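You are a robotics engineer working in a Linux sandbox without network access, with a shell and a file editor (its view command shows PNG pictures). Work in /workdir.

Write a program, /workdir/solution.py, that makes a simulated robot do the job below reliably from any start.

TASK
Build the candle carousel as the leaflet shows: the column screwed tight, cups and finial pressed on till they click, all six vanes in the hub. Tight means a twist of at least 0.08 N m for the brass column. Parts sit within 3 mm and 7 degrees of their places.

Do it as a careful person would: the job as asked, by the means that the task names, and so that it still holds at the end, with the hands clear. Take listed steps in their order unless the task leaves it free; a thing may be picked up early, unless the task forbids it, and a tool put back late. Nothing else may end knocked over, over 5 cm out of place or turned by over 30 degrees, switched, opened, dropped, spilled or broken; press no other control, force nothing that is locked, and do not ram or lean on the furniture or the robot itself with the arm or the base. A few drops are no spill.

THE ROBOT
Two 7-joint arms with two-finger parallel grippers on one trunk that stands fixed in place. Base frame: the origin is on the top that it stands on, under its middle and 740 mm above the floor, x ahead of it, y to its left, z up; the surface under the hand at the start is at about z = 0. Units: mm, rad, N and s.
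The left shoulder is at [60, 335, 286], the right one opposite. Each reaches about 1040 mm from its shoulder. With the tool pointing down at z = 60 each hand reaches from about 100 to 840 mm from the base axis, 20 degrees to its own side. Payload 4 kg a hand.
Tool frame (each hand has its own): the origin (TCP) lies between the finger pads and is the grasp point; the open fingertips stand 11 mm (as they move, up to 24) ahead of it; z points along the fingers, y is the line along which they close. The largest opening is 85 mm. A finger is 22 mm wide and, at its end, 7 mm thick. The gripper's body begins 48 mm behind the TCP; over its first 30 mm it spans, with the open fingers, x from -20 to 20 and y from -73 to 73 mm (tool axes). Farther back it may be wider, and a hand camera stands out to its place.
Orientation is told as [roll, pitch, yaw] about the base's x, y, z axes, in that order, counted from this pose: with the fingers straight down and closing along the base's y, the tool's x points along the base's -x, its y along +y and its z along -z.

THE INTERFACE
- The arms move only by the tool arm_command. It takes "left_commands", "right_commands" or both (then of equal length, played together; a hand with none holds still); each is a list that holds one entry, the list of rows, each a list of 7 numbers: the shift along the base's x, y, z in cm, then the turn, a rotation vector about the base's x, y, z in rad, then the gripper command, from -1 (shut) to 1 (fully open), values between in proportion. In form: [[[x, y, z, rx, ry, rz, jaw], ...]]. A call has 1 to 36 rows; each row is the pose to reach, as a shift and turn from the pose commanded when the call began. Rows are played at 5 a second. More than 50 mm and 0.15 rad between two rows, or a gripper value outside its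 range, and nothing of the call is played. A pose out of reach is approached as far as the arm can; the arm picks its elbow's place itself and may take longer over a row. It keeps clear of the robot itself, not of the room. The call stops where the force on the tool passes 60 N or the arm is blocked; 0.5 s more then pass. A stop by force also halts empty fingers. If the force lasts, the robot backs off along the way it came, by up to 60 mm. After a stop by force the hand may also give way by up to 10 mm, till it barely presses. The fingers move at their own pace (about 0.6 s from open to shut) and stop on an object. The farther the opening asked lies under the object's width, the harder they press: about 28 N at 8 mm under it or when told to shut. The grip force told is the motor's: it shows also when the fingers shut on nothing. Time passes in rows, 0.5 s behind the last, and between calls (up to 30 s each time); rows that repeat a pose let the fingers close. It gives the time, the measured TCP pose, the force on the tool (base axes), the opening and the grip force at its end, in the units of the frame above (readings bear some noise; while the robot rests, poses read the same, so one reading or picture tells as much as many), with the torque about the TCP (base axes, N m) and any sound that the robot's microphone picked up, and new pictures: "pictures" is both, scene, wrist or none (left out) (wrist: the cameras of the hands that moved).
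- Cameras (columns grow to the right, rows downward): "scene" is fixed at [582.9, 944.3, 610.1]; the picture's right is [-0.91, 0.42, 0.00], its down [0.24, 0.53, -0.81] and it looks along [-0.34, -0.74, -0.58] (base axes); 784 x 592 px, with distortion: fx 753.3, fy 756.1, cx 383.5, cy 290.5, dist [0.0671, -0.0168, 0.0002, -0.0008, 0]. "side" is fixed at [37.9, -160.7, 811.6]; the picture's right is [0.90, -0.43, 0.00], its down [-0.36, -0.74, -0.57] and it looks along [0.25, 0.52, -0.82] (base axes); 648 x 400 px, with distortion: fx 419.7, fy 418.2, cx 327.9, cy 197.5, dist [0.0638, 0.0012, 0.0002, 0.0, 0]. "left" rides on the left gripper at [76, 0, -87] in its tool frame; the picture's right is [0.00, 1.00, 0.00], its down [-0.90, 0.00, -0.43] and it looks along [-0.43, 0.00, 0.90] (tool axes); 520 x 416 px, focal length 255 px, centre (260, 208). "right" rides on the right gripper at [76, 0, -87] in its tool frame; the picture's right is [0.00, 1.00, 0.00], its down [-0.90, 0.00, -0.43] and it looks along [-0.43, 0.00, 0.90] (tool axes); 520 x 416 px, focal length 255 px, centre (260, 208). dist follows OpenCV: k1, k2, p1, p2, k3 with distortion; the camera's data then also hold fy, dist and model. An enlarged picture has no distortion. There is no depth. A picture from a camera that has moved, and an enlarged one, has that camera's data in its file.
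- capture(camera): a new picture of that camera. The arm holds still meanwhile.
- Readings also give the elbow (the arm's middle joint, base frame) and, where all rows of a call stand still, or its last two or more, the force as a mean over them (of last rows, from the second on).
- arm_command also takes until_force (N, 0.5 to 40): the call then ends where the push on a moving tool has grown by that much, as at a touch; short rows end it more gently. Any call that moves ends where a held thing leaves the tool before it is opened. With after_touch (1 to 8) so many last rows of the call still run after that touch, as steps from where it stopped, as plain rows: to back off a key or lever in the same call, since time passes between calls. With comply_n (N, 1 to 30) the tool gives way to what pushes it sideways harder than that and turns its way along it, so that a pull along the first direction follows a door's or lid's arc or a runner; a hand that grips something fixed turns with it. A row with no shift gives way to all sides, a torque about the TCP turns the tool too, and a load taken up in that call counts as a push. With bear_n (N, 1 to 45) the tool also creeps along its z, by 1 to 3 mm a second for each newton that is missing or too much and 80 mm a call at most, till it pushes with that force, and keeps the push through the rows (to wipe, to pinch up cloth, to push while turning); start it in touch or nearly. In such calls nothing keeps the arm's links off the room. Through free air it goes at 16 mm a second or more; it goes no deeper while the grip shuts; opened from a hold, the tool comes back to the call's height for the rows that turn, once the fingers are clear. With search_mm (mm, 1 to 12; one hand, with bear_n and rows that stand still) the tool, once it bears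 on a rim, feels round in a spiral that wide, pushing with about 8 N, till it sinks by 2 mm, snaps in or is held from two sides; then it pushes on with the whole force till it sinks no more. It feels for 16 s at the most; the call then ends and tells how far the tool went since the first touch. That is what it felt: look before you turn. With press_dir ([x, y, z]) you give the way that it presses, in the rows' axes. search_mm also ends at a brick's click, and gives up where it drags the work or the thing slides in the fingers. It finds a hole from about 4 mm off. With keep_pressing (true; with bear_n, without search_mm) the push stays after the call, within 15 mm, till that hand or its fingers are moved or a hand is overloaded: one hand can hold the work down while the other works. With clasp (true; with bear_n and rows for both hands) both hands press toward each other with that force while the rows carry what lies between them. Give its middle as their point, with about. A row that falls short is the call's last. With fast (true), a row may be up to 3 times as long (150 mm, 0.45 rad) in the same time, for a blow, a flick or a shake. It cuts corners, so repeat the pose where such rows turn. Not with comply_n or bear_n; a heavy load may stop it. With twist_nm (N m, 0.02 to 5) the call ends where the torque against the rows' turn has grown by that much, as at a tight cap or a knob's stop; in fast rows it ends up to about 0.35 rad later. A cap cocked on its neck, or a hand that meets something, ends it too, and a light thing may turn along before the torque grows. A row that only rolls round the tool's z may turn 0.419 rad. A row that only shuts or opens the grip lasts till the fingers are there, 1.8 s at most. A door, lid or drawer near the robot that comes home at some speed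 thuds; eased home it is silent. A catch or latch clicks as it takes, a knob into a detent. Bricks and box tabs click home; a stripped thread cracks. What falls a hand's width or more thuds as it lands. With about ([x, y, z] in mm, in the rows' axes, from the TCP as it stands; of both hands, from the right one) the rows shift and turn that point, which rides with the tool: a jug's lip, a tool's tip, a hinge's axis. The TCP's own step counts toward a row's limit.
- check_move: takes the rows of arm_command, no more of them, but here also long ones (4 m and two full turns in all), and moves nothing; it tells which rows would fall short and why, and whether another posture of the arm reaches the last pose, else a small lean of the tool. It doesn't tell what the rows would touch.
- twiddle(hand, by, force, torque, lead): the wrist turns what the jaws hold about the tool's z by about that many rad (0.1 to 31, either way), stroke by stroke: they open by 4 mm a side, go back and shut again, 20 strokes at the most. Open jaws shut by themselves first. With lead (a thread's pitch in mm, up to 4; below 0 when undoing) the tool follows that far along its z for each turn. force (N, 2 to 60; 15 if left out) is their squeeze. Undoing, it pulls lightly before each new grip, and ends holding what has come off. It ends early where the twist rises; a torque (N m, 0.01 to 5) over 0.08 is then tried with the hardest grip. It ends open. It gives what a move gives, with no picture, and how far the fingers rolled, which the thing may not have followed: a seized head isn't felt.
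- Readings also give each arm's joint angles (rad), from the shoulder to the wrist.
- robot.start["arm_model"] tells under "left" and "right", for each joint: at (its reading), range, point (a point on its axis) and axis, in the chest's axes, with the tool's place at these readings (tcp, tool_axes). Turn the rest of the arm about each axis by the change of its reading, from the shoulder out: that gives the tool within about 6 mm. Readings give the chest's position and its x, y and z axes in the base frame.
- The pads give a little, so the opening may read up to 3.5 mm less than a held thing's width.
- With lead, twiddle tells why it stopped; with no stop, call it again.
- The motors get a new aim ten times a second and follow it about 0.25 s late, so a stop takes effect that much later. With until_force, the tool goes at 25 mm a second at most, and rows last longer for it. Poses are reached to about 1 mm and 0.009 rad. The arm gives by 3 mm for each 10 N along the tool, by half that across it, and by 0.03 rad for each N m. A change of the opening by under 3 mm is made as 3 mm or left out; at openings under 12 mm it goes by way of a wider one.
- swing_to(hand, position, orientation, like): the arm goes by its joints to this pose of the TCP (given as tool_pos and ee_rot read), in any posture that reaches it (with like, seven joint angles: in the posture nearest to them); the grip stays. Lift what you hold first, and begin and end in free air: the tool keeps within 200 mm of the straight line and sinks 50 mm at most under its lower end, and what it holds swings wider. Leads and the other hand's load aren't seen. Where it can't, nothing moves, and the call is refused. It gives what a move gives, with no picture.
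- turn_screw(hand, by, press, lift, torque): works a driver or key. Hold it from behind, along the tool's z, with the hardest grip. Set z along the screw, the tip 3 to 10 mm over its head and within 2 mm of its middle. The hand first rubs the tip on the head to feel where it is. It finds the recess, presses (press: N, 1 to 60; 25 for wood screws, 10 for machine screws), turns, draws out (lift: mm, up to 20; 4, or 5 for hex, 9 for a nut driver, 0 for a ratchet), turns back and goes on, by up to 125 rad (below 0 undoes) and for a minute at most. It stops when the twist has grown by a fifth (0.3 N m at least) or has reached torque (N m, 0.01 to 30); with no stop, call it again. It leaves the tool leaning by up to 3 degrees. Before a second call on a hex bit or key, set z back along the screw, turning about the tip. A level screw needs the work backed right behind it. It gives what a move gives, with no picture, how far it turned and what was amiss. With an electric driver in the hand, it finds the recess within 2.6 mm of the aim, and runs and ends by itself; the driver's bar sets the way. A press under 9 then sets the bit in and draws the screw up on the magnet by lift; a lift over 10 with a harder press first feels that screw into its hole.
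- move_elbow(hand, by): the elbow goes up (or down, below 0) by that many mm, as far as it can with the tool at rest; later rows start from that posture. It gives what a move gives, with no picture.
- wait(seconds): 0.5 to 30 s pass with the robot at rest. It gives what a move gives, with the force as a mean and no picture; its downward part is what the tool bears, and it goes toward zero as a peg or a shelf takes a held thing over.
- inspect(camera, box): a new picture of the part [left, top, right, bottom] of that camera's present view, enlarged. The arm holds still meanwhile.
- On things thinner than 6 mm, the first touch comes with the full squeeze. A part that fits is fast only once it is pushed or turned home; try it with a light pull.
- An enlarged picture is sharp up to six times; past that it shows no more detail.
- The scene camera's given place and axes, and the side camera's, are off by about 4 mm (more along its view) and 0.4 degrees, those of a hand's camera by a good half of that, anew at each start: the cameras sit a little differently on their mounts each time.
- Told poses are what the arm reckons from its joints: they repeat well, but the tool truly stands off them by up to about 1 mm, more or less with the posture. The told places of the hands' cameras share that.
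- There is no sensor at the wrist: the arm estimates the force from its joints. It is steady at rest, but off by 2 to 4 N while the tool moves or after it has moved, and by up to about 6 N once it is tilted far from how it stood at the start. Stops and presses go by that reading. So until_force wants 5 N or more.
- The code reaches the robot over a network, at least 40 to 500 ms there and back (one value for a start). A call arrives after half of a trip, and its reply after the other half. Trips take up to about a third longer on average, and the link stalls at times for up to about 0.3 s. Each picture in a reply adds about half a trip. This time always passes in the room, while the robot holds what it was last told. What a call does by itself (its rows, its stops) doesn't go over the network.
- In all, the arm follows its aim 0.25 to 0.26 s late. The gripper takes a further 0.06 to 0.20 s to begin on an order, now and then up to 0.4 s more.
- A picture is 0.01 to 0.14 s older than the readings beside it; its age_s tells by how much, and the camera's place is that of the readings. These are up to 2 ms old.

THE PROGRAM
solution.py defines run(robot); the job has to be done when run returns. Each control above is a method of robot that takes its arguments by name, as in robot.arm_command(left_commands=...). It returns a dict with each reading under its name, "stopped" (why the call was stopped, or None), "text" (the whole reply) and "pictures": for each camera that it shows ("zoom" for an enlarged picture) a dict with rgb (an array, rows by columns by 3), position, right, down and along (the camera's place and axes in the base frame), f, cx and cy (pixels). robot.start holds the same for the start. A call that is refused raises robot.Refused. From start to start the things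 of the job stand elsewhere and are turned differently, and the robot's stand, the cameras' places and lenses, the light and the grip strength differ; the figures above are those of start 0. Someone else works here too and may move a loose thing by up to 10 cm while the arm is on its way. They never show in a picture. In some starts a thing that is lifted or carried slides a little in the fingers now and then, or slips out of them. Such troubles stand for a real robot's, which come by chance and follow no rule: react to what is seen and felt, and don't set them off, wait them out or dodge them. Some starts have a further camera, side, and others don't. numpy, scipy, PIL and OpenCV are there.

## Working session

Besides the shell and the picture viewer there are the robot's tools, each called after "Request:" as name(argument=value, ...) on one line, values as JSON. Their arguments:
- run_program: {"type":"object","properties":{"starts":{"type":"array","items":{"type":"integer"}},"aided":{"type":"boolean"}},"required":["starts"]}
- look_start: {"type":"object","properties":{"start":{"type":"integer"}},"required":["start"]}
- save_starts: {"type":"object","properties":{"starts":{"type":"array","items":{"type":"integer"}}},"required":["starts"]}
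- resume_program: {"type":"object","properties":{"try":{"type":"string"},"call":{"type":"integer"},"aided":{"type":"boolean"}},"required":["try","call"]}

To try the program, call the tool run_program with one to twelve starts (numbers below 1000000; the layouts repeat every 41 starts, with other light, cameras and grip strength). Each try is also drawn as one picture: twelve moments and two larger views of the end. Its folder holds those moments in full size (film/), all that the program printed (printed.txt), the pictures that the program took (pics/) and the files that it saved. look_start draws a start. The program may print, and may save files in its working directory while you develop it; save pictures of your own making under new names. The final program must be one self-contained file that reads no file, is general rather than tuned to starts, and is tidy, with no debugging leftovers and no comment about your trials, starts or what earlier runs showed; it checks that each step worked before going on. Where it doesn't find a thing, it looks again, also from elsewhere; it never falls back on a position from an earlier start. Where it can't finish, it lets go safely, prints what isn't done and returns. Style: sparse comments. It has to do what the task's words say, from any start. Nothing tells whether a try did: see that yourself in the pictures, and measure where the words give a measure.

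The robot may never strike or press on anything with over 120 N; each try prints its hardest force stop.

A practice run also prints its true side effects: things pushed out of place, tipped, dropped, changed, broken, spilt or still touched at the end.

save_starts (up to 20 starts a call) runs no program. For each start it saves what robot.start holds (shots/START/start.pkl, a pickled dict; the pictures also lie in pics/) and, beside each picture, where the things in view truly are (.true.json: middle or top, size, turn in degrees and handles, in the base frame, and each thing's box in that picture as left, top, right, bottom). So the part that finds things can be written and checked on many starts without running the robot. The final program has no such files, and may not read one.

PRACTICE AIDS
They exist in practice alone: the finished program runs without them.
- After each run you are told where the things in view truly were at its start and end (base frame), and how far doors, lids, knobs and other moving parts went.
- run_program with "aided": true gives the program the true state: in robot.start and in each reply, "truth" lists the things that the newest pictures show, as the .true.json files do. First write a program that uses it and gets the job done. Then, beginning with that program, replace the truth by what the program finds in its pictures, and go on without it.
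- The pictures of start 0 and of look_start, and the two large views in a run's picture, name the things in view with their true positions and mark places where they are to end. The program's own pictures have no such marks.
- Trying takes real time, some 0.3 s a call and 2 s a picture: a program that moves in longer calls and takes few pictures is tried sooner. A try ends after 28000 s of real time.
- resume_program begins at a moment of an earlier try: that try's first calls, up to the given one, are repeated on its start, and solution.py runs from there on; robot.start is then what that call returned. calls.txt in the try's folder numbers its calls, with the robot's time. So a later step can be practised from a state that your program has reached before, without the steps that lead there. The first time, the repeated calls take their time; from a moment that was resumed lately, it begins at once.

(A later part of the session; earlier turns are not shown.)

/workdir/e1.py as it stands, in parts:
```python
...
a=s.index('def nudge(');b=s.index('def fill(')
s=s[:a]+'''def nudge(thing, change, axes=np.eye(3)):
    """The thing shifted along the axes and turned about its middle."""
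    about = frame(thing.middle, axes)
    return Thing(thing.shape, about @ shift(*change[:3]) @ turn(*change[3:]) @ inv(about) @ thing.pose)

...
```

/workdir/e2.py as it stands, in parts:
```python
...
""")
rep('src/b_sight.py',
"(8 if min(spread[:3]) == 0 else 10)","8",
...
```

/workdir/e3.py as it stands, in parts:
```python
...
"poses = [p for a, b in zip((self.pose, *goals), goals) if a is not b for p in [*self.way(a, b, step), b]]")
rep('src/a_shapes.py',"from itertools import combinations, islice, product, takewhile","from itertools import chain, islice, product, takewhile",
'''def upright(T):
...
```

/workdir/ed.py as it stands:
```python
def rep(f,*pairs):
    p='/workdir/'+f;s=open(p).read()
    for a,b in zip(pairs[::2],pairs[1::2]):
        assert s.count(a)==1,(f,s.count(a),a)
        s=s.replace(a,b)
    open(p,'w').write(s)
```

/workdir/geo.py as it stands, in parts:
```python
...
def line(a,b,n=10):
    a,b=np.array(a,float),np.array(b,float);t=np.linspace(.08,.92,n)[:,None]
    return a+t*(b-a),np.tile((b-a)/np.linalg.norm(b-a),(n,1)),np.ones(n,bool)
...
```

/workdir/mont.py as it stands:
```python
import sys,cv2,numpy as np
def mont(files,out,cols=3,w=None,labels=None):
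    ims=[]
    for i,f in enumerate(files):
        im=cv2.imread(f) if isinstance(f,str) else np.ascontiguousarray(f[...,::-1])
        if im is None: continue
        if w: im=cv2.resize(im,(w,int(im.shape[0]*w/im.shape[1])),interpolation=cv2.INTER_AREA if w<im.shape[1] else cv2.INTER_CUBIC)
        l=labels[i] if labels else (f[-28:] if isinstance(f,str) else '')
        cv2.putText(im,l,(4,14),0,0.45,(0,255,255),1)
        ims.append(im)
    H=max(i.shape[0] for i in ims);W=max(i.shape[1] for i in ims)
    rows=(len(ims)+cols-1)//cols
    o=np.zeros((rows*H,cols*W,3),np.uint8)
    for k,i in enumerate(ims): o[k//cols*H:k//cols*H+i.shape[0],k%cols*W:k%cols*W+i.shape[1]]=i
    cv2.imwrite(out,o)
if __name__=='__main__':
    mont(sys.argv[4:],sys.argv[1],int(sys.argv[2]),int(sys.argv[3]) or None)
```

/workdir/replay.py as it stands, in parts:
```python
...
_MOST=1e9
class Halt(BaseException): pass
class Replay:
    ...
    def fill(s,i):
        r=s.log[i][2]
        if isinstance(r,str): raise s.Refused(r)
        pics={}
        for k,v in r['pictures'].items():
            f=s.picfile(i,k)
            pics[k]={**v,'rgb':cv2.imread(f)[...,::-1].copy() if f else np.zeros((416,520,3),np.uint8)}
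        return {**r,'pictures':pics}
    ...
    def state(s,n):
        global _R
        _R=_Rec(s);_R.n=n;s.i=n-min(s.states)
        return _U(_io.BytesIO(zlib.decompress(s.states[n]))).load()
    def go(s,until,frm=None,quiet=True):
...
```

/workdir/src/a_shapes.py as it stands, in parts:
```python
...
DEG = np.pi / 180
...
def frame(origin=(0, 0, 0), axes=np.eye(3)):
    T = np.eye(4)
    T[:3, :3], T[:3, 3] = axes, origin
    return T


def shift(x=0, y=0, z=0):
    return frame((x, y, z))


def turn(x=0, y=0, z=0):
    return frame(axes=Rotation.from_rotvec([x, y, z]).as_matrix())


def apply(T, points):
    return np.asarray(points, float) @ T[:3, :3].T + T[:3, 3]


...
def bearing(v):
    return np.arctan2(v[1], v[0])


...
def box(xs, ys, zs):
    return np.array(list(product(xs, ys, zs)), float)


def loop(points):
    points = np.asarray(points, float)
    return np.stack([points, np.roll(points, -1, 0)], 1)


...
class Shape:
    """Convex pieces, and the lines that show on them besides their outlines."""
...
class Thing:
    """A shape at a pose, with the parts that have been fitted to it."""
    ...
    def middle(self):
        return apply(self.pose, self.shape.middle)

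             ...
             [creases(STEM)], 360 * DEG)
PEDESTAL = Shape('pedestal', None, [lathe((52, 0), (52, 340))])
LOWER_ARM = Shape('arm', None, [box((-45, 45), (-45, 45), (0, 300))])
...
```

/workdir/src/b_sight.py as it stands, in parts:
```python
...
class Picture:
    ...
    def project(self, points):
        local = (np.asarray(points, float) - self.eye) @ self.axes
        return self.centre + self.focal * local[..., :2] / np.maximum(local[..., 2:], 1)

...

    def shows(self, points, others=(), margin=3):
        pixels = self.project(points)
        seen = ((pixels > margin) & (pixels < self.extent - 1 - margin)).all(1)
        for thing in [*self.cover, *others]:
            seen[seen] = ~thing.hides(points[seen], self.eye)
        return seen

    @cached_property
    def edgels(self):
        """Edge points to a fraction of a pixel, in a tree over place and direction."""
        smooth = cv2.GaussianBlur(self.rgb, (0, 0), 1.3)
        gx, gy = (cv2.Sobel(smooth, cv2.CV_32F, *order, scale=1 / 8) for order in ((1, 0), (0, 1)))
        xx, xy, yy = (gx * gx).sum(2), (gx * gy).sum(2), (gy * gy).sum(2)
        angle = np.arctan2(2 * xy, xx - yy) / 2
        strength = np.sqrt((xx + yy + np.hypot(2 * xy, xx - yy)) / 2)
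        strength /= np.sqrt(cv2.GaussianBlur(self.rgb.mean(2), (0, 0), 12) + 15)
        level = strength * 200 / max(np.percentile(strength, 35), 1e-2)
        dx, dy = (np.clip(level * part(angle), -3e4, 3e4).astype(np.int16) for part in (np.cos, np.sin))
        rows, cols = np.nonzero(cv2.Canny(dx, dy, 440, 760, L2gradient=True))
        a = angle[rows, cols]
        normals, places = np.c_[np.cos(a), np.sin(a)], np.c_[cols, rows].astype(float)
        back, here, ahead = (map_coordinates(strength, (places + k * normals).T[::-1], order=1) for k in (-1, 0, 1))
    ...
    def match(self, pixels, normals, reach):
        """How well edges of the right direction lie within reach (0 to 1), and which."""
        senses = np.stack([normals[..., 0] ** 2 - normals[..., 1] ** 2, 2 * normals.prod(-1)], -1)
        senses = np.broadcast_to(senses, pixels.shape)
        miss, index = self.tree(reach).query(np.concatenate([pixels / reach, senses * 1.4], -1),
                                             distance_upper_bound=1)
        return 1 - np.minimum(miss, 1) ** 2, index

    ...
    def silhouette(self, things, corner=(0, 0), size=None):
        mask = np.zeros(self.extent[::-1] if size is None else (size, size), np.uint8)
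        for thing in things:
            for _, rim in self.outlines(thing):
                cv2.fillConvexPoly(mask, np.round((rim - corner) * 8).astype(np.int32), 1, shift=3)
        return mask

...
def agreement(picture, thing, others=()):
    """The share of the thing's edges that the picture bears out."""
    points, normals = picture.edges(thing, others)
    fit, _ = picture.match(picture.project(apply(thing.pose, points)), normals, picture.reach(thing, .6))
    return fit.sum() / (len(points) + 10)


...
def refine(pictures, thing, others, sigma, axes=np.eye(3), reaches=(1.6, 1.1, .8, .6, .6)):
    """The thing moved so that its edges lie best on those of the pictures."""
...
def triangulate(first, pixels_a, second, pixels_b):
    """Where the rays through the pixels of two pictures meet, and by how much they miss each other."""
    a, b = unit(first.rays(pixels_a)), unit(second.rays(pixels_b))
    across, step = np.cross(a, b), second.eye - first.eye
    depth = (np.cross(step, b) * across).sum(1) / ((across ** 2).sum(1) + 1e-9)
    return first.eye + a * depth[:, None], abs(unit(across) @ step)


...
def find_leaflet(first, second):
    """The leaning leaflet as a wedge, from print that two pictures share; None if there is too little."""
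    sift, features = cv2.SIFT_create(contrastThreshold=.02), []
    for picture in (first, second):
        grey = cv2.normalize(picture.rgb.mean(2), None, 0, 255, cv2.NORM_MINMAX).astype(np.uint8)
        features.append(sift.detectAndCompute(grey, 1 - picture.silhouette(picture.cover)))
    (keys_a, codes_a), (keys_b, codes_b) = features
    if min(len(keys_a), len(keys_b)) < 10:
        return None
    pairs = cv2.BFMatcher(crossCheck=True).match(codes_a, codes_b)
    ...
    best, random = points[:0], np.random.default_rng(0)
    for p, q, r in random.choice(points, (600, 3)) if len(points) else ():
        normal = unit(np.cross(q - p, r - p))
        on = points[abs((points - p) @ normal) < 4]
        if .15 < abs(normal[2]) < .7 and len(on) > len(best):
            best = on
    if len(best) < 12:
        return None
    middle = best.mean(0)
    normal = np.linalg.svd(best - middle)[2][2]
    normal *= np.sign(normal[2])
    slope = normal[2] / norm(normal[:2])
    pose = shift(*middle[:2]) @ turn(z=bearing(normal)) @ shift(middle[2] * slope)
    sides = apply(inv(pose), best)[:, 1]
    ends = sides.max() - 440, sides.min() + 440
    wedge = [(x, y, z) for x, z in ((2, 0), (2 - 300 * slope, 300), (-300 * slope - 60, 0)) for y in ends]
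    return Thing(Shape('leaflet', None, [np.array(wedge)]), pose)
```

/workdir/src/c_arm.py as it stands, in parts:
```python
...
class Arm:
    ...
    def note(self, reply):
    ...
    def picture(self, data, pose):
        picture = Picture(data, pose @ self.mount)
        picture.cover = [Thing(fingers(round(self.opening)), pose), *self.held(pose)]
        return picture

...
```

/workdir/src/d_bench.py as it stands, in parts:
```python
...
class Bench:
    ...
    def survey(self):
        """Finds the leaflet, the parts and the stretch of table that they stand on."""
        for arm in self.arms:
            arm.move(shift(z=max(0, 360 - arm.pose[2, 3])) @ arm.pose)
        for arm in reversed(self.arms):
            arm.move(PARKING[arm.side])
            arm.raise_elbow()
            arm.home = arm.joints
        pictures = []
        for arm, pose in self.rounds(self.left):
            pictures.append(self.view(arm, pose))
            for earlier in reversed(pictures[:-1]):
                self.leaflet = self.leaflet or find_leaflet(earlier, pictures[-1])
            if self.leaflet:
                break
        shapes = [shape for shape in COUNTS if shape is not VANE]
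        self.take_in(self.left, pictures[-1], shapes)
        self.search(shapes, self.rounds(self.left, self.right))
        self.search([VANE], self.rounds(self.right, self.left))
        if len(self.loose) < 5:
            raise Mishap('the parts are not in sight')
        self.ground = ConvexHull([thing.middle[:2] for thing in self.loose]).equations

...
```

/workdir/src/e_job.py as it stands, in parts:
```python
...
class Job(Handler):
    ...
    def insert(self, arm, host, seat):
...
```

View /workdir/tmp/a.png

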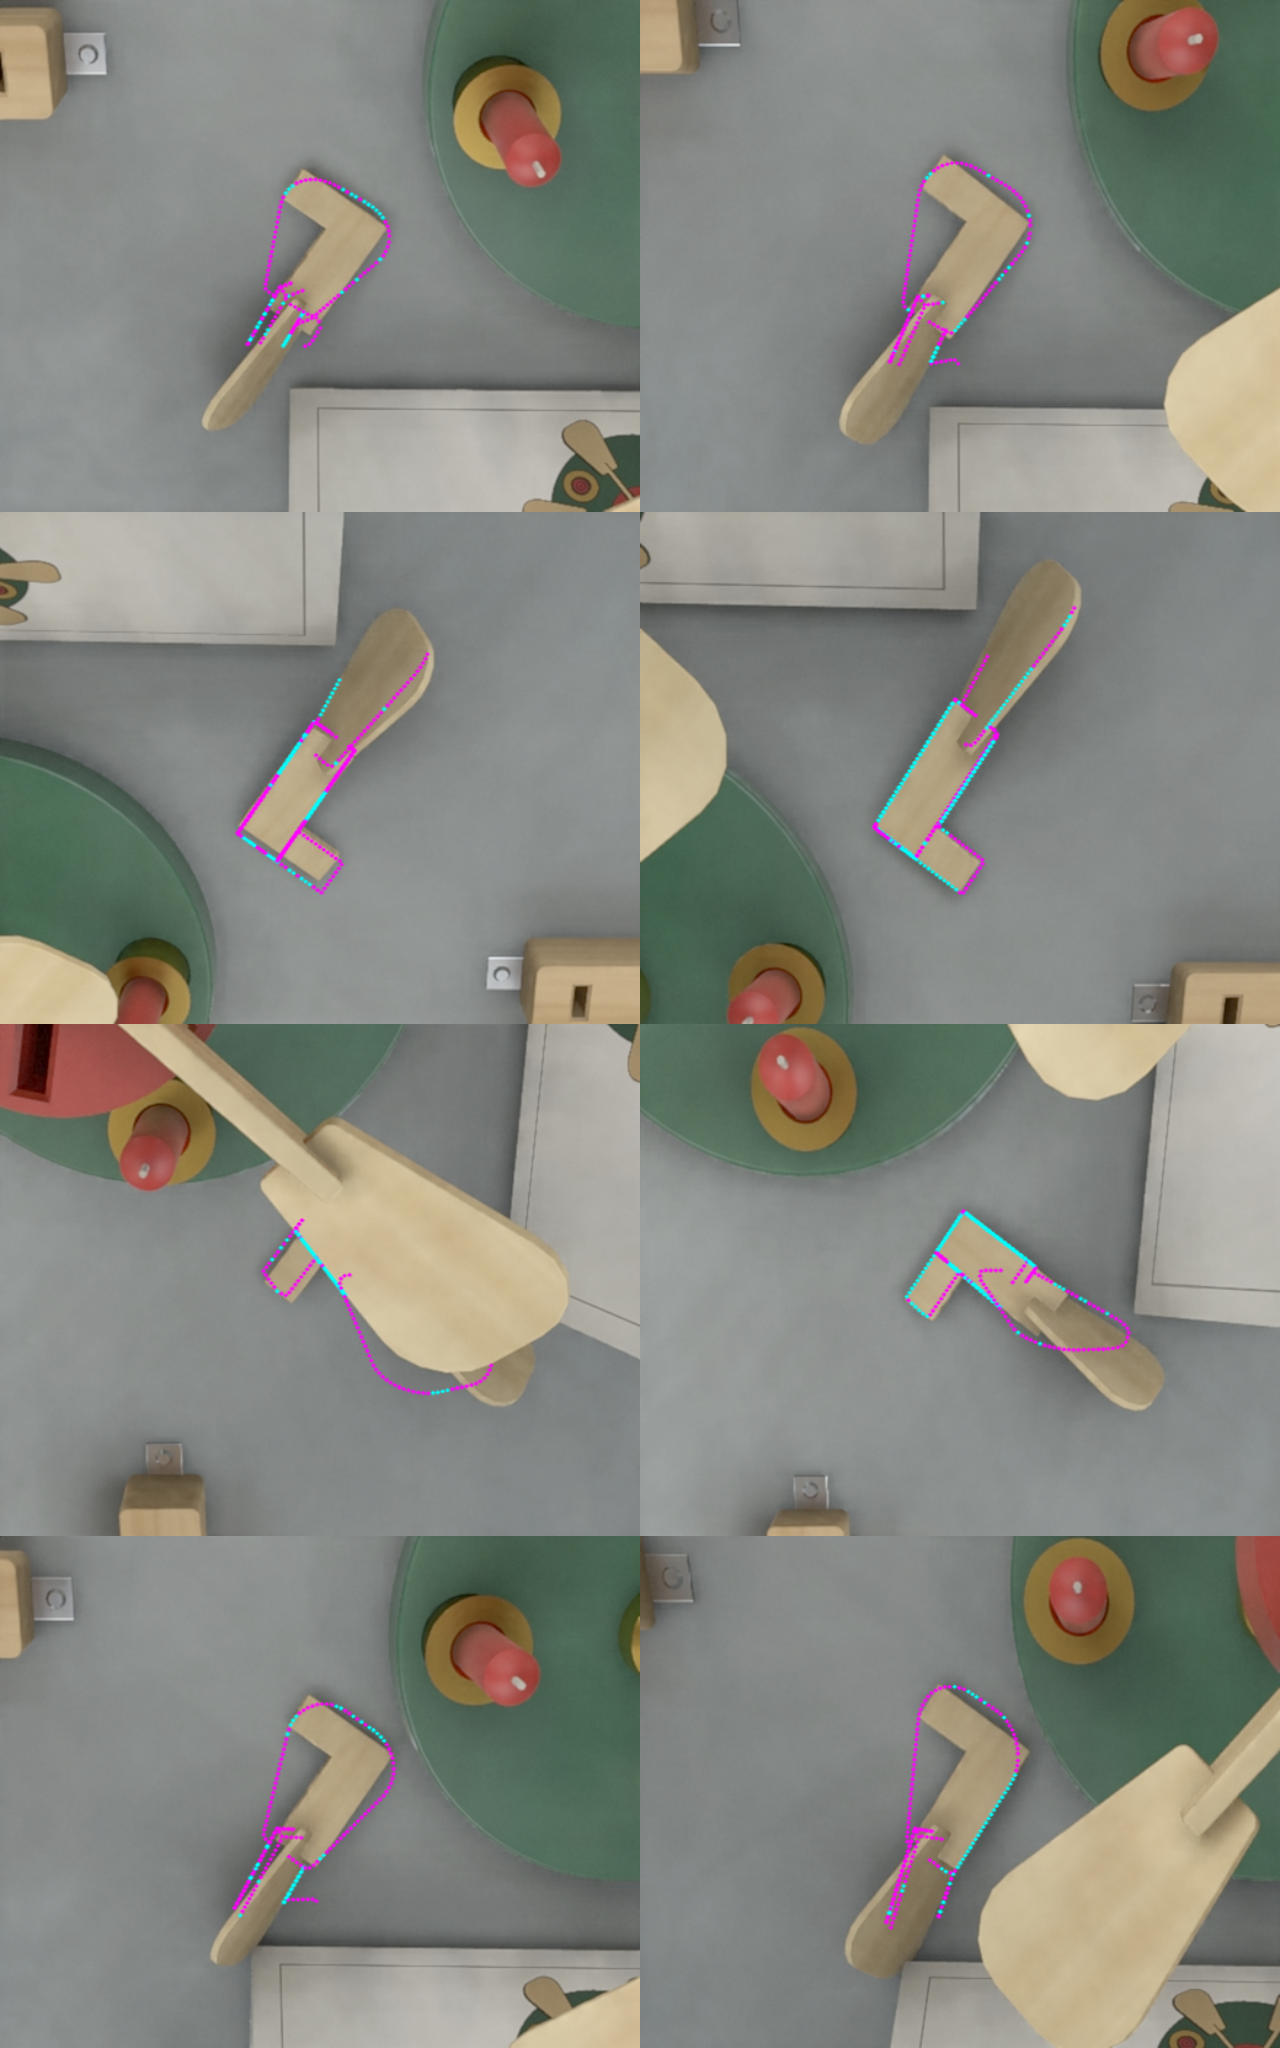

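```bash
cd /workdir; cat > /tmp/t.py <<'E'
exec(open('/workdir/replay.py').read())
ims=[];keep=[]
_fl=find_leaflet
def find_leaflet(a,b):
    t=_fl(a,b)
    if t: keep.append((a,b,t))
    return t
for d in sorted(glob.glob('/workdir/runs/019*')+glob.glob('/workdir/runs/020_start22')+glob.glob('/workdir/runs/020_start9')):
    R=Replay(d);R.go(9,0);a,b,t=keep[-1]
    c=t.shape.corners;slope=(2-c[2,0])/300;print(d[-10:],c[:2,1],slope,t.pose[:2,3],bearing(t.pose[:3,0])/DEG)
    Y,Z=np.meshgrid(np.arange(-330,330.),np.arange(320,-20,-1.));P=apply(t.pose,np.stack([-slope*Z,Y,Z],-1).reshape(-1,3))
    for p in (a,b):
        px=p.project(P).reshape(*Y.shape,2).astype(np.float32);im=cv2.remap(p.rgb,px[...,0],px[...,1],1).astype(np.uint8)
        for y in c[:2,1]: cv2.line(im,(int(y+330),0),(int(y+330),340),(255,0,255))
        ims.append(im)
mont(ims,'tmp/a.png',2)
E
python /tmp/t.py
```

```text
Traceback (most recent call last):
  File "/tmp/t.py", line 9, in <module>
    R=Replay(d);R.go(9,0);a,b,t=keep[-1]
                ~~~~^^^^^
  File "<string>", line 52, in go
  File "/workdir/src/e_job.py", line 321, in build
    if not self.advance():
           ~~~~~~~~~~~~^^
  File "/workdir/hook.py", line 54, in <lambda>
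    old = getattr(cls, name); setattr(cls, name, lambda *a, **k: f(old, *a, **k))
                                                                 ~^^^^^^^^^^^^^^
  File "/workdir/hook.py", line 154, in _
    return old(s)
  File "/workdir/src/e_job.py", line 338, in advance
    self.survey()
    ~~~~~~~~~~~^^
  File "/workdir/src/d_bench.py", line 153, in survey
    pictures.append(self.view(arm, pose))
                    ~~~~~~~~~^^^^^^^^^^^
  File "/workdir/hook.py", line 54, in <lambda>
    old = getattr(cls, name); setattr(cls, name, lambda *a, **k: f(old, *a, **k))
                                                                 ~^^^^^^^^^^^^^^
  File "/workdir/hook.py", line 169, in _
    _say('  view', arm.side, goal[:3, 3]); return old(s, arm, goal)
                                                  ~~~^^^^^^^^^^^^^^
  File "/workdir/src/d_bench.py", line 138, in view
    self.travel(arm, pose, None if arm.load else 85)
    ~~~~~~~~~~~^^^^^^^^^^^^^^^^^^^^^^^^^^^^^^^^^^^^^
  File "/workdir/src/d_bench.py", line 84, in travel
    corners = self.route(arm, goal, width)
  File "/workdir/src/d_bench.py", line 57, in route
    if goal is not PARKING[arm.side] and not other.staying:
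                                             ^^^^^^^^^^^^^
AttributeError: 'Arm' object has no attribute 'staying'
```

View /workdir/tmp/a.png

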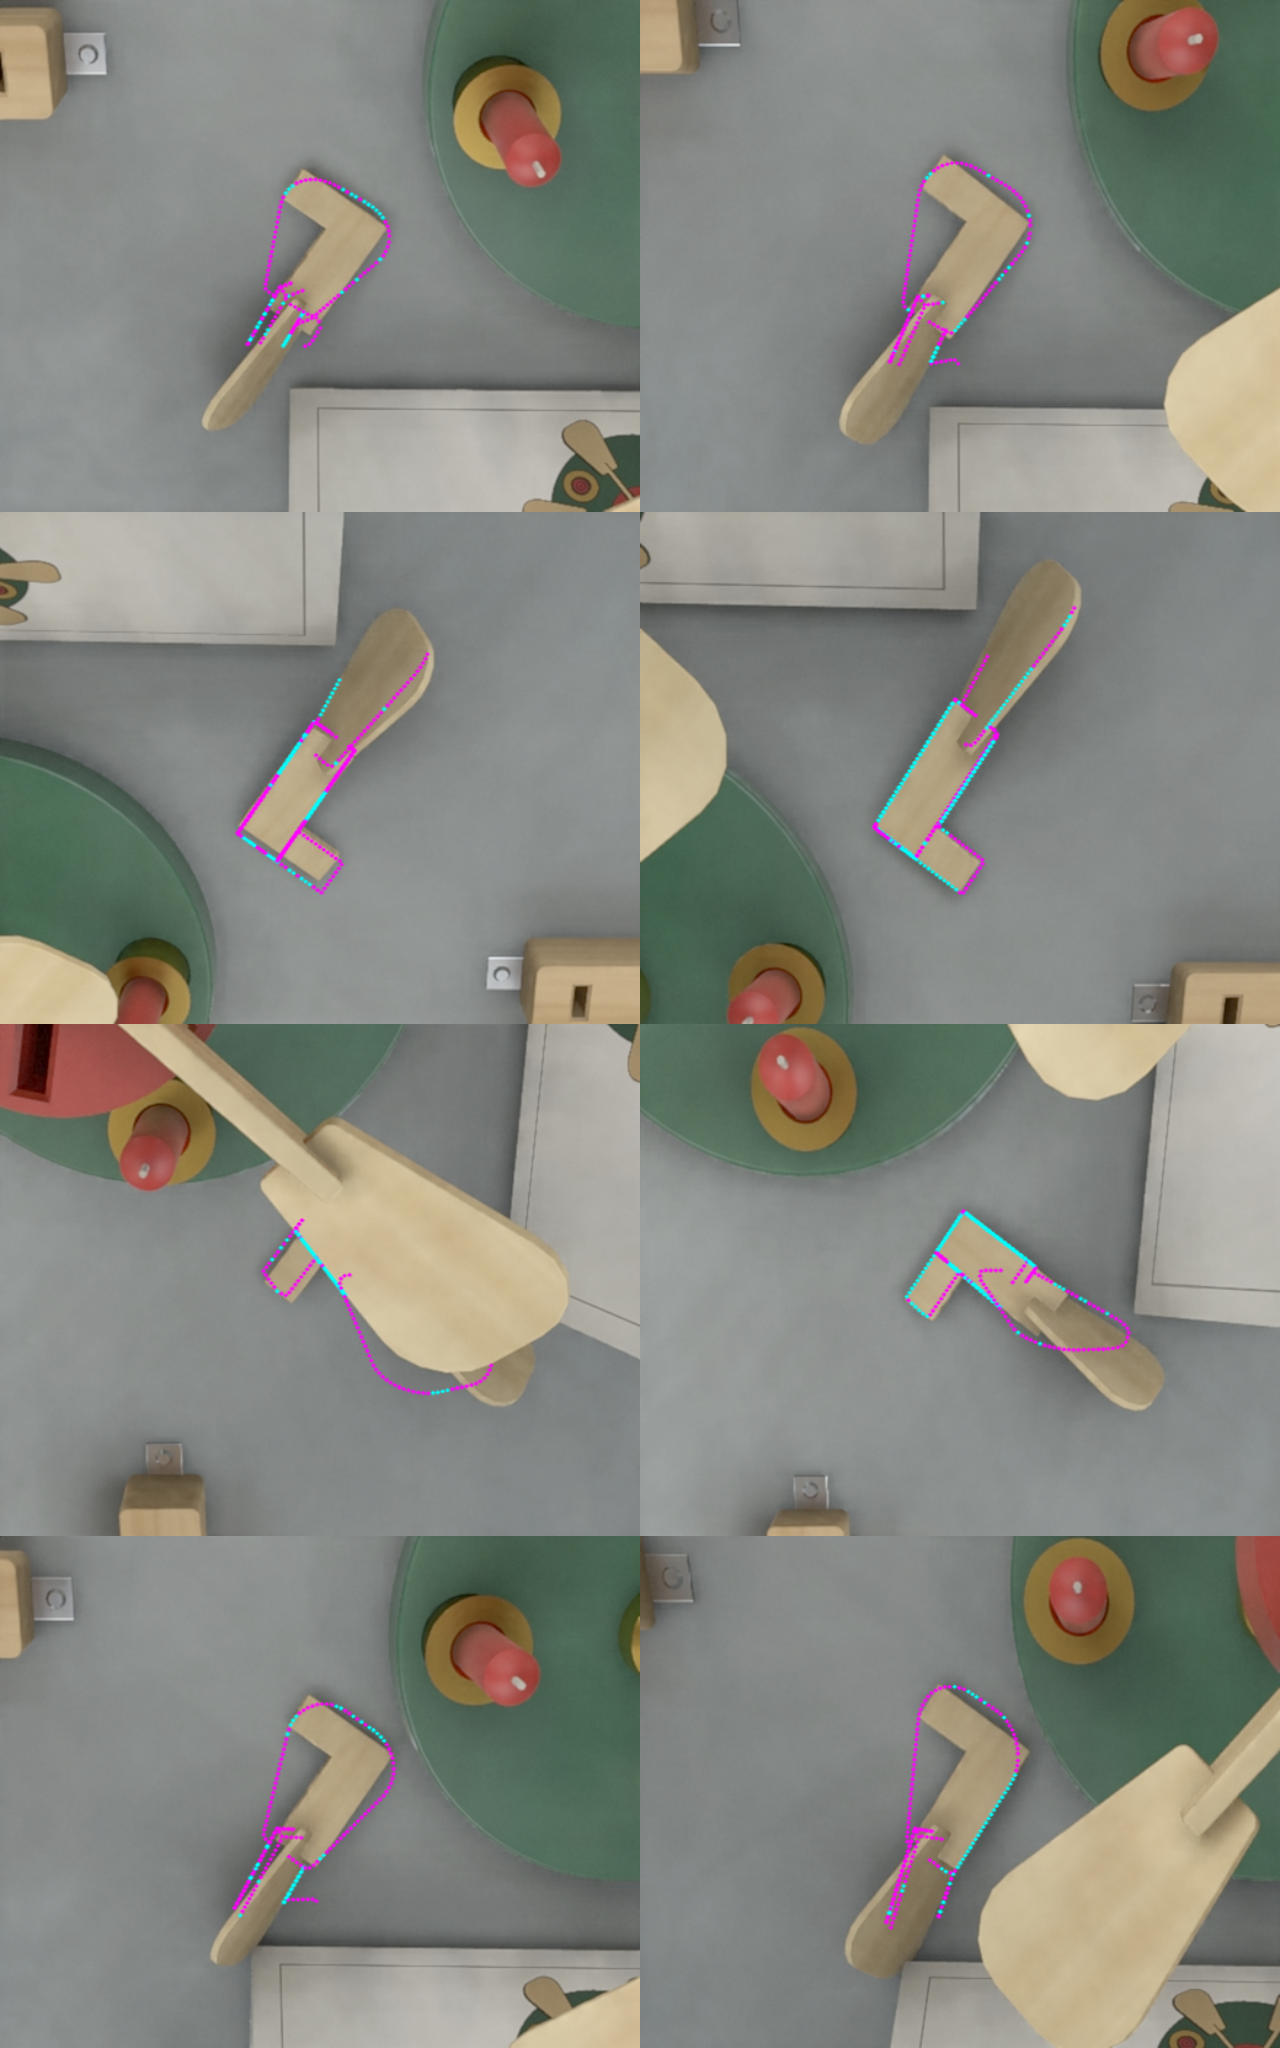

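```bash
cd /workdir; sed -i 's/^class Halt(BaseException): pass/class Halt(BaseException): pass\nArm.staying=False;Arm.home=Arm.joints=[1]*7/' replay.py; python /tmp/t.py && echo done
```

```text
Traceback (most recent call last):
  File "/tmp/t.py", line 9, in <module>
    R=Replay(d);R.go(9,0);a,b,t=keep[-1]
                                ~~~~^^^^
IndexError: list index out of range
```

```bash
cd /workdir; cat > /tmp/t.py <<'E'
exec(open('/workdir/replay.py').read())
ims=[]
def views(d):
    R=Replay(d);job=R.state(sorted(R.states)[1]);out=[]
    for i,(n,kw,r) in enumerate(R.log[:45]):
        if n=='capture':
            arm=getattr(job,kw['camera']);rep=R.fill(i);arm.load=None
            arm.note([x for _,_,x in R.log[:i+1] if 'left_tool_pos' in x][-1]);out.append(arm.picture(rep['pictures'][arm.side],arm.pose))
    return job,out
for d in sorted(glob.glob('/workdir/runs/019*')+glob.glob('/workdir/runs/020_start22')+glob.glob('/workdir/runs/020_start9')):
    job,V=views(d);t=job.leaflet
    c=t.shape.corners;slope=(2-c[2,0])/300;print(d[-10:],len(V),c[:2,1],slope,t.pose[:2,3],bearing(t.pose[:3,0])/DEG)
    Y,Z=np.meshgrid(np.arange(-330,330.,1.5),np.arange(320,-20,-1.5));P=apply(t.pose,np.stack([-slope*Z,Y,Z],-1).reshape(-1,3))
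    for p in V[:3]:
        px=p.project(P).reshape(*Y.shape,2).astype(np.float32);im=cv2.remap(p.rgb,px[...,0],px[...,1],1).astype(np.uint8)
        for y in c[:2,1]: cv2.line(im,(int((y+330)/1.5),0),(int((y+330)/1.5),340),(255,0,255))
        ims.append(im)
mont(ims,'tmp/a.png',3)
E
python /tmp/t.py && echo done
```

```text
19_start15 3 [-256.5  303.2] 0.5977944712216516 [502.4 301.7] 134.07355133127973
19_start31 3 [-231.4  343.6] 0.5804674225790627 [480.5 218.1] 137.7334166398407
019_start4 3 [-244.8  339.1] 0.5545020796653929 [458.6 223.5] 137.7187286994004
019_start6 8 [-388.9  415.1] 0.5808580704107431 [472.8 164.5] 127.38416493546423
20_start22 3 [-375.7  365.9] 0.5917259770754054 [485.  204.6] 138.51685791557625
020_start9 3 [-244.5  325.3] 0.5755794278467752 [527.1 213.1] 130.3616171737389
done
```

View /workdir/tmp/a.png

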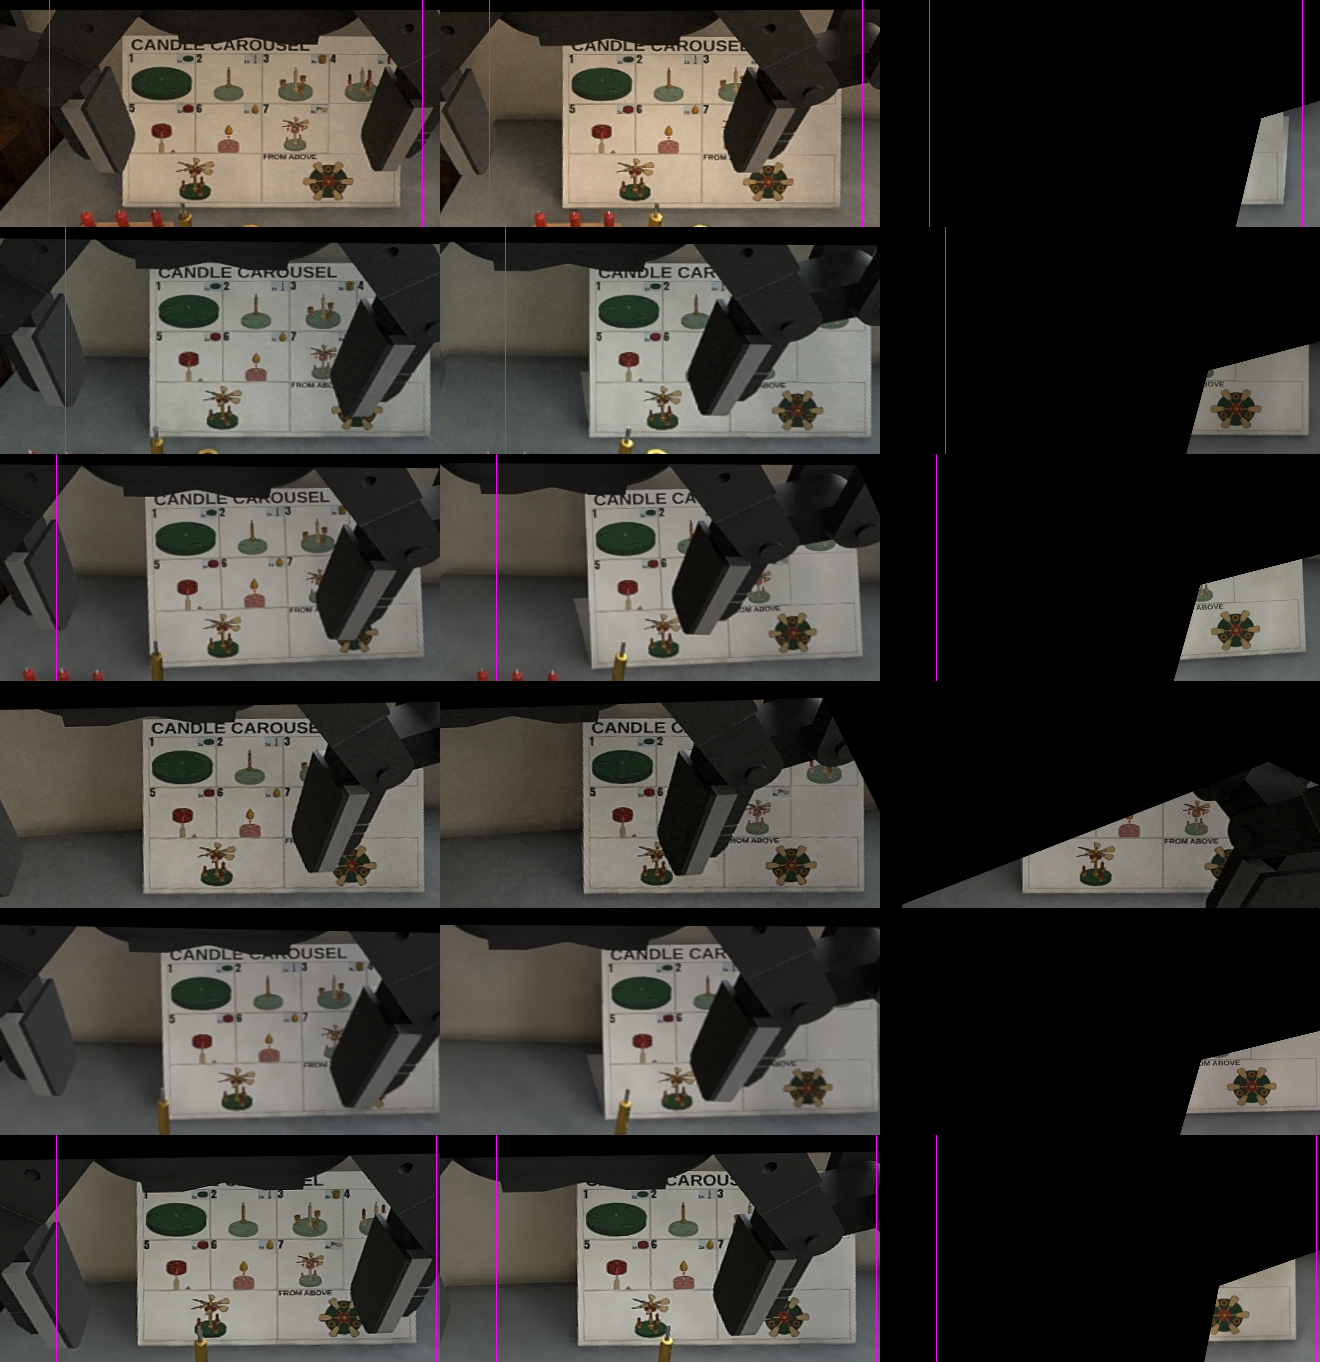

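```bash
cd /workdir; cat > /tmp/e.py <<'E'
import sys; sys.path.insert(0,'/workdir')
from ed import rep
s=open('src/b_sight.py').read()
a=s.index("    middle = best.mean(0)\n    normal = np.linalg.svd")
s=s[:a]+'''    middle = best.mean(0)
    normal = np.linalg.svd(best - middle)[2][2]
    pose = shift(*middle[:2]) @ turn(z=bearing(normal * normal[2])) @ shift(middle[2] * np.tan(30 * DEG))
    return Thing(EASEL, fit_sheet((first, second), pose))


def fit_sheet(pictures, pose):
    """The pose near the given one at which the sheet is brightest against what is round it."""
    inside, outside = (np.concatenate([np.linspace(a, b, 40) for a, b in zip(rim, rim[1:])]) for rim in
                       (apply(SHEET_FACE, [(0, -y, 200), (0, -y, z), (0, y, z), (0, y, 200)])
                        for y, z in ((202, 8), (218, -8))))
    greys = [np.where(p.silhouette(p.cover), np.nan, np.log(p.rgb.mean(2) + 8)) for p in pictures]

    def contrast(trial):
        steps = [np.subtract(*(map_coordinates(grey, p.project(apply(trial, rim)).T[::-1], order=0, cval=np.nan)
                               for rim in (inside, outside))) for p, grey in zip(pictures, greys)]
        return np.nansum(np.clip(steps, -.2, .2))

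    grid = product(range(-24, 25, 6), range(-180, 181, 8), np.arange(-8, 9, 2) * DEG)
    pose = max((pose @ shift(x, y) @ turn(z=yaw) for x, y, yaw in grid), key=contrast)
    return refine(pictures, Thing(SHEET, pose), (), (5, 5, 0, 0, 0, .03), reaches=(2, 1.4, 1, .8, .6)).pose
'''
open('src/b_sight.py','w').write(s)
rep('src/b_sight.py','"""The leaning leaflet as a wedge, from print','"""The leaning leaflet, from print')
rep('src/a_shapes.py',"PEDESTAL = ","""SHEET_FACE = turn(y=-30 * DEG)
SHEET = Shape('leaflet', None, [apply(SHEET_FACE, box((-1, 0), (-210, 210), (0, 305)))])
EASEL = Shape('leaflet', None, [np.vstack([box((-220, 1), (-212, 212), (0,)), box((-165,), (-212, 212), (288,))])])
PEDESTAL = """)
E
python /tmp/e.py; cat > /tmp/t2.py <<'E'
exec(open('/tmp/t.py').read().split('for d in sorted')[0])
for d in sorted(glob.glob('/workdir/runs/019*')+glob.glob('/workdir/runs/020*')):
    job,V=views(d);t0=time.time();t=find_leaflet(*V[:2])
    if not t: print(d,'none');continue
    print(d[-10:],t.pose[:2,3],bearing(t.pose[:3,0])/DEG,[round(agreement(p,Thing(SHEET,t.pose)),2) for p in V[:3]],time.time()-t0)
    Y,Z=np.meshgrid(np.arange(-250,250.,1.2),np.arange(330,-20,-1.2));P=apply(t.pose@SHEET_FACE,np.stack([0*Z,Y,Z],-1).reshape(-1,3))
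    for p in V[:3]:
        px=p.project(P).reshape(*Y.shape,2).astype(np.float32);im=cv2.remap(p.rgb,px[...,0],px[...,1],1).astype(np.uint8)
        cv2.rectangle(im,(int(40/1.2),int(25/1.2)),(int(460/1.2),int(330/1.2)),(255,0,255))
        ims.append(im)
mont(ims[:12]+ims[-6:],'tmp/a.png',3)
E
python /tmp/t2.py
```

```text
19_start15 [467.2 249.1] 133.9925023892269 [np.float64(0.57), np.float64(0.66), np.float64(0.15)] 0.6168360710144043
19_start31 [415.5 139.2] 135.8969008562991 [np.float64(0.48), np.float64(0.54), np.float64(0.13)] 0.6180417537689209
019_start4 [395.4 137.6] 140.78365898633106 [np.float64(0.54), np.float64(0.63), np.float64(0.16)] 0.5987973213195801
/workdir/runs/019_start6 none
20_start15 [467.3 248.4] 133.99650508561794 [np.float64(0.58), np.float64(0.63), np.float64(0.14)] 0.5933847427368164
20_start22 [411.3 100.7] 140.86540064048333 [np.float64(0.67), np.float64(0.65), np.float64(0.07)] 0.5987894535064697
020_start4 [395.3 138.8] 140.71905535699153 [np.float64(0.56), np.float64(0.63), np.float64(0.11)] 0.6183962821960449
020_start9 [468.7 150. ] 131.22022531989955 [np.float64(0.71), np.float64(0.66), np.float64(0.16)] 0.5946838855743408
```

View /workdir/tmp/a.png

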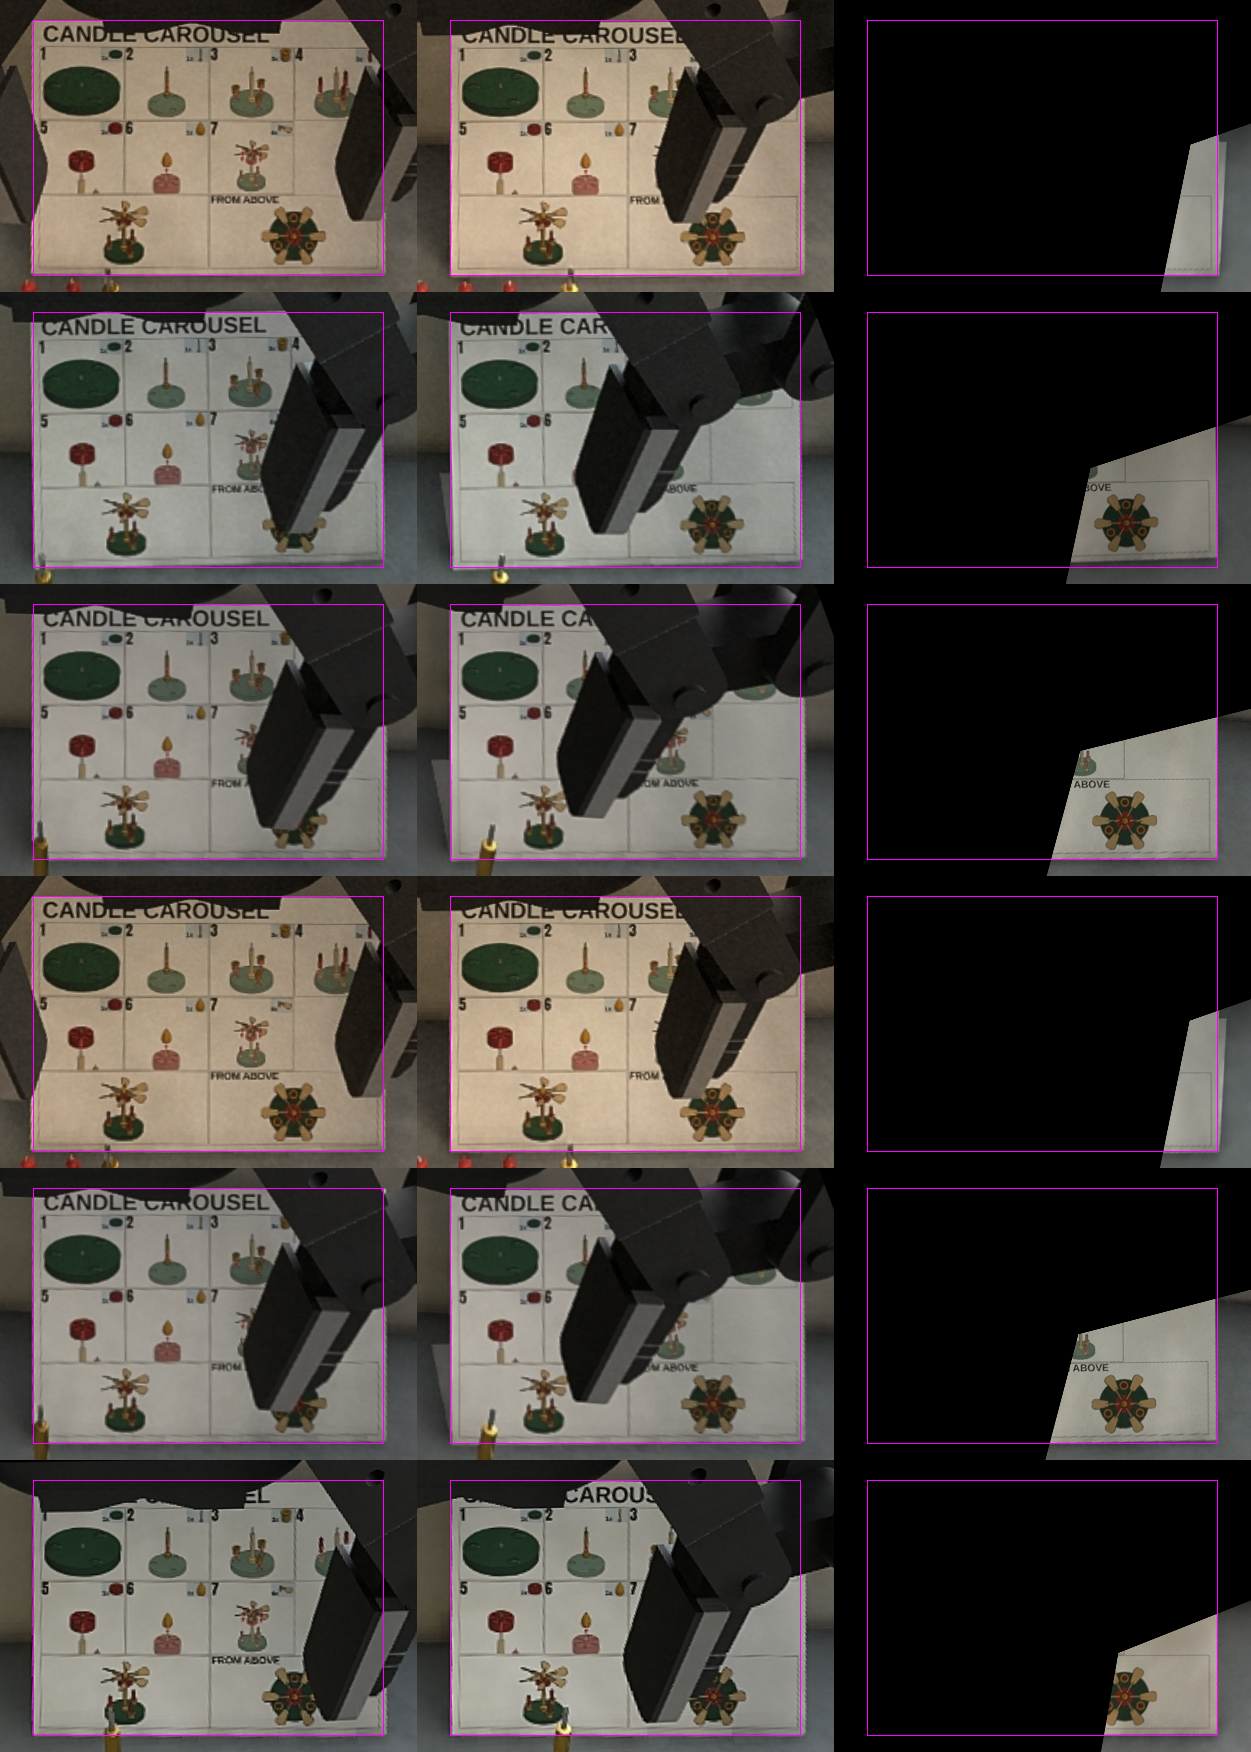

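```bash
cd /workdir; cp -r src src_v20; cat > /tmp/e.py <<'E'
import sys; sys.path.insert(0,'/workdir')
from ed import rep
# ---- leaflet
s=open('src/b_sight.py').read()
a=s.index("def find_leaflet"); b=s.index("def fit_sheet")
s=s[:a]+'''def print_plane(first, second):
    """The foot of a leaning plane with print that two pictures share; None if there is too little."""
    (keys_a, codes_a), (keys_b, codes_b) = first.features, second.features
    if min(len(keys_a), len(keys_b)) < 10:
        return None
    pairs = cv2.BFMatcher(crossCheck=True).match(codes_a, codes_b)
    points, miss = triangulate(first, [keys_a[p.queryIdx].pt for p in pairs],
                               second, [keys_b[p.trainIdx].pt for p in pairs])
    points = points[(miss < 3) & (points[:, 2] > 10) & (points[:, 2] < 300)]
    best, facing, random = points[:0], None, np.random.default_rng(0)
    for p, q in random.choice(points, (600, 2)) if len(points) else ():
        # The way that a sheet at the easel's slope faces if it goes through both points.
        level = norm((q - p)[:2])
        cos = -np.tan(30 * DEG) * (q - p)[2] / (level + 1e-9)
        if level > 20 and abs(cos) < 1:
            pose = frame(p) @ turn(z=bearing(q - p) + np.arccos(cos)) @ SHEET_FACE
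            on = points[abs((points - p) @ pose[:3, 0]) < 4]
            if len(on) > len(best) and (first.eye - p) @ pose[:3, 0] > 0:
                best, facing = on, bearing(pose[:3, 0])
    if len(best) > 8:
        middle = best.mean(0)
        return shift(*middle[:2]) @ turn(z=facing) @ shift(middle[2] * np.tan(30 * DEG))


'''+s[b:]+'''

def find_leaflet(pictures):
    for earlier in reversed(pictures[:-1]):
        pose = print_plane(earlier, pictures[-1])
        if pose is not None:
            pose = fit_sheet(pictures, pose)
            if max(agreement(picture, Thing(SHEET, pose)) for picture in pictures) > .3:
                return Thing(EASEL, pose)
'''
open('src/b_sight.py','w').write(s)
rep('src/b_sight.py',"""    @cached_property
    def tones(self):""","""    @cached_property
    def features(self):
        grey = cv2.normalize(self.rgb.mean(2), None, 0, 255, cv2.NORM_MINMAX).astype(np.uint8)
        return cv2.SIFT_create(contrastThreshold=.02).detectAndCompute(grey, 1 - self.silhouette(self.cover))

    @cached_property
    def tones(self):""")
rep('src/d_bench.py',"""            for earlier in reversed(pictures[:-1]):
                self.leaflet = self.leaflet or find_leaflet(earlier, pictures[-1])
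""","""            self.leaflet = find_leaflet(pictures)
""")
rep('src/a_shapes.py',"""SHEET = Shape('leaflet', None, [apply(SHEET_FACE, box((-1, 0), (-210, 210), (0, 305)))])
""","""SHEET = Shape('leaflet', None, [apply(SHEET_FACE, box((-1, 0), (-210, 210), (0, 305)))],
              [loop(apply(SHEET_FACE, [(0, -202, 8), (0, 202, 8), (0, 202, 268), (0, -202, 268)]))])
""")
E
python /tmp/e.py; sed -i 's/find_leaflet(\*V\[:2\])/find_leaflet(V[:2])/' /tmp/t2.py; python /tmp/t2.py; ls runs | tr '\n' ' '
```

```text
19_start15 [460.8 256. ] 134.0051135794226 [np.float64(0.43), np.float64(0.46), np.float64(0.08)] 0.5373570919036865
19_start31 [415.8 140. ] 135.4883734381783 [np.float64(0.35), np.float64(0.38), np.float64(0.07)] 0.5289430618286133
019_start4 [395.8 140.6] 139.4189372100123 [np.float64(0.35), np.float64(0.33), np.float64(0.06)] 0.5177295207977295
/workdir/runs/019_start6 none
20_start15 [467.1 253.1] 132.15541211139055 [np.float64(0.3), np.float64(0.4), np.float64(0.08)] 0.518669605255127
20_start22 [409.7 104.9] 138.88495660666837 [np.float64(0.35), np.float64(0.35), np.float64(0.08)] 0.520888090133667
020_start4 [394.2 142.4] 139.34829671469382 [np.float64(0.37), np.float64(0.4), np.float64(0.09)] 0.5311501026153564
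020_start9 [469.2 149.4] 130.9102134771514 [np.float64(0.42), np.float64(0.41), np.float64(0.08)] 0.5206429958343506
002_start1 004_start0 005_start0 006_start0 007_start0 008_start0 009_start0 010_start0 010_start1 010_start2 010_start3 010_start4 010_start5 010_start6 010_start7 011_start0 012_start0 013_start0 014_start1 014_start22 014_start5 014_start6 015_start0 015_start1 015_start2 015_start3 016_start0 016_start1 016_start2 016_start3 017_start0 017_start1 017_start2 017_start3 018_start0 019_start15 019_start31 019_start4 019_start6 020_start15 020_start22 020_start4 020_start9 
```

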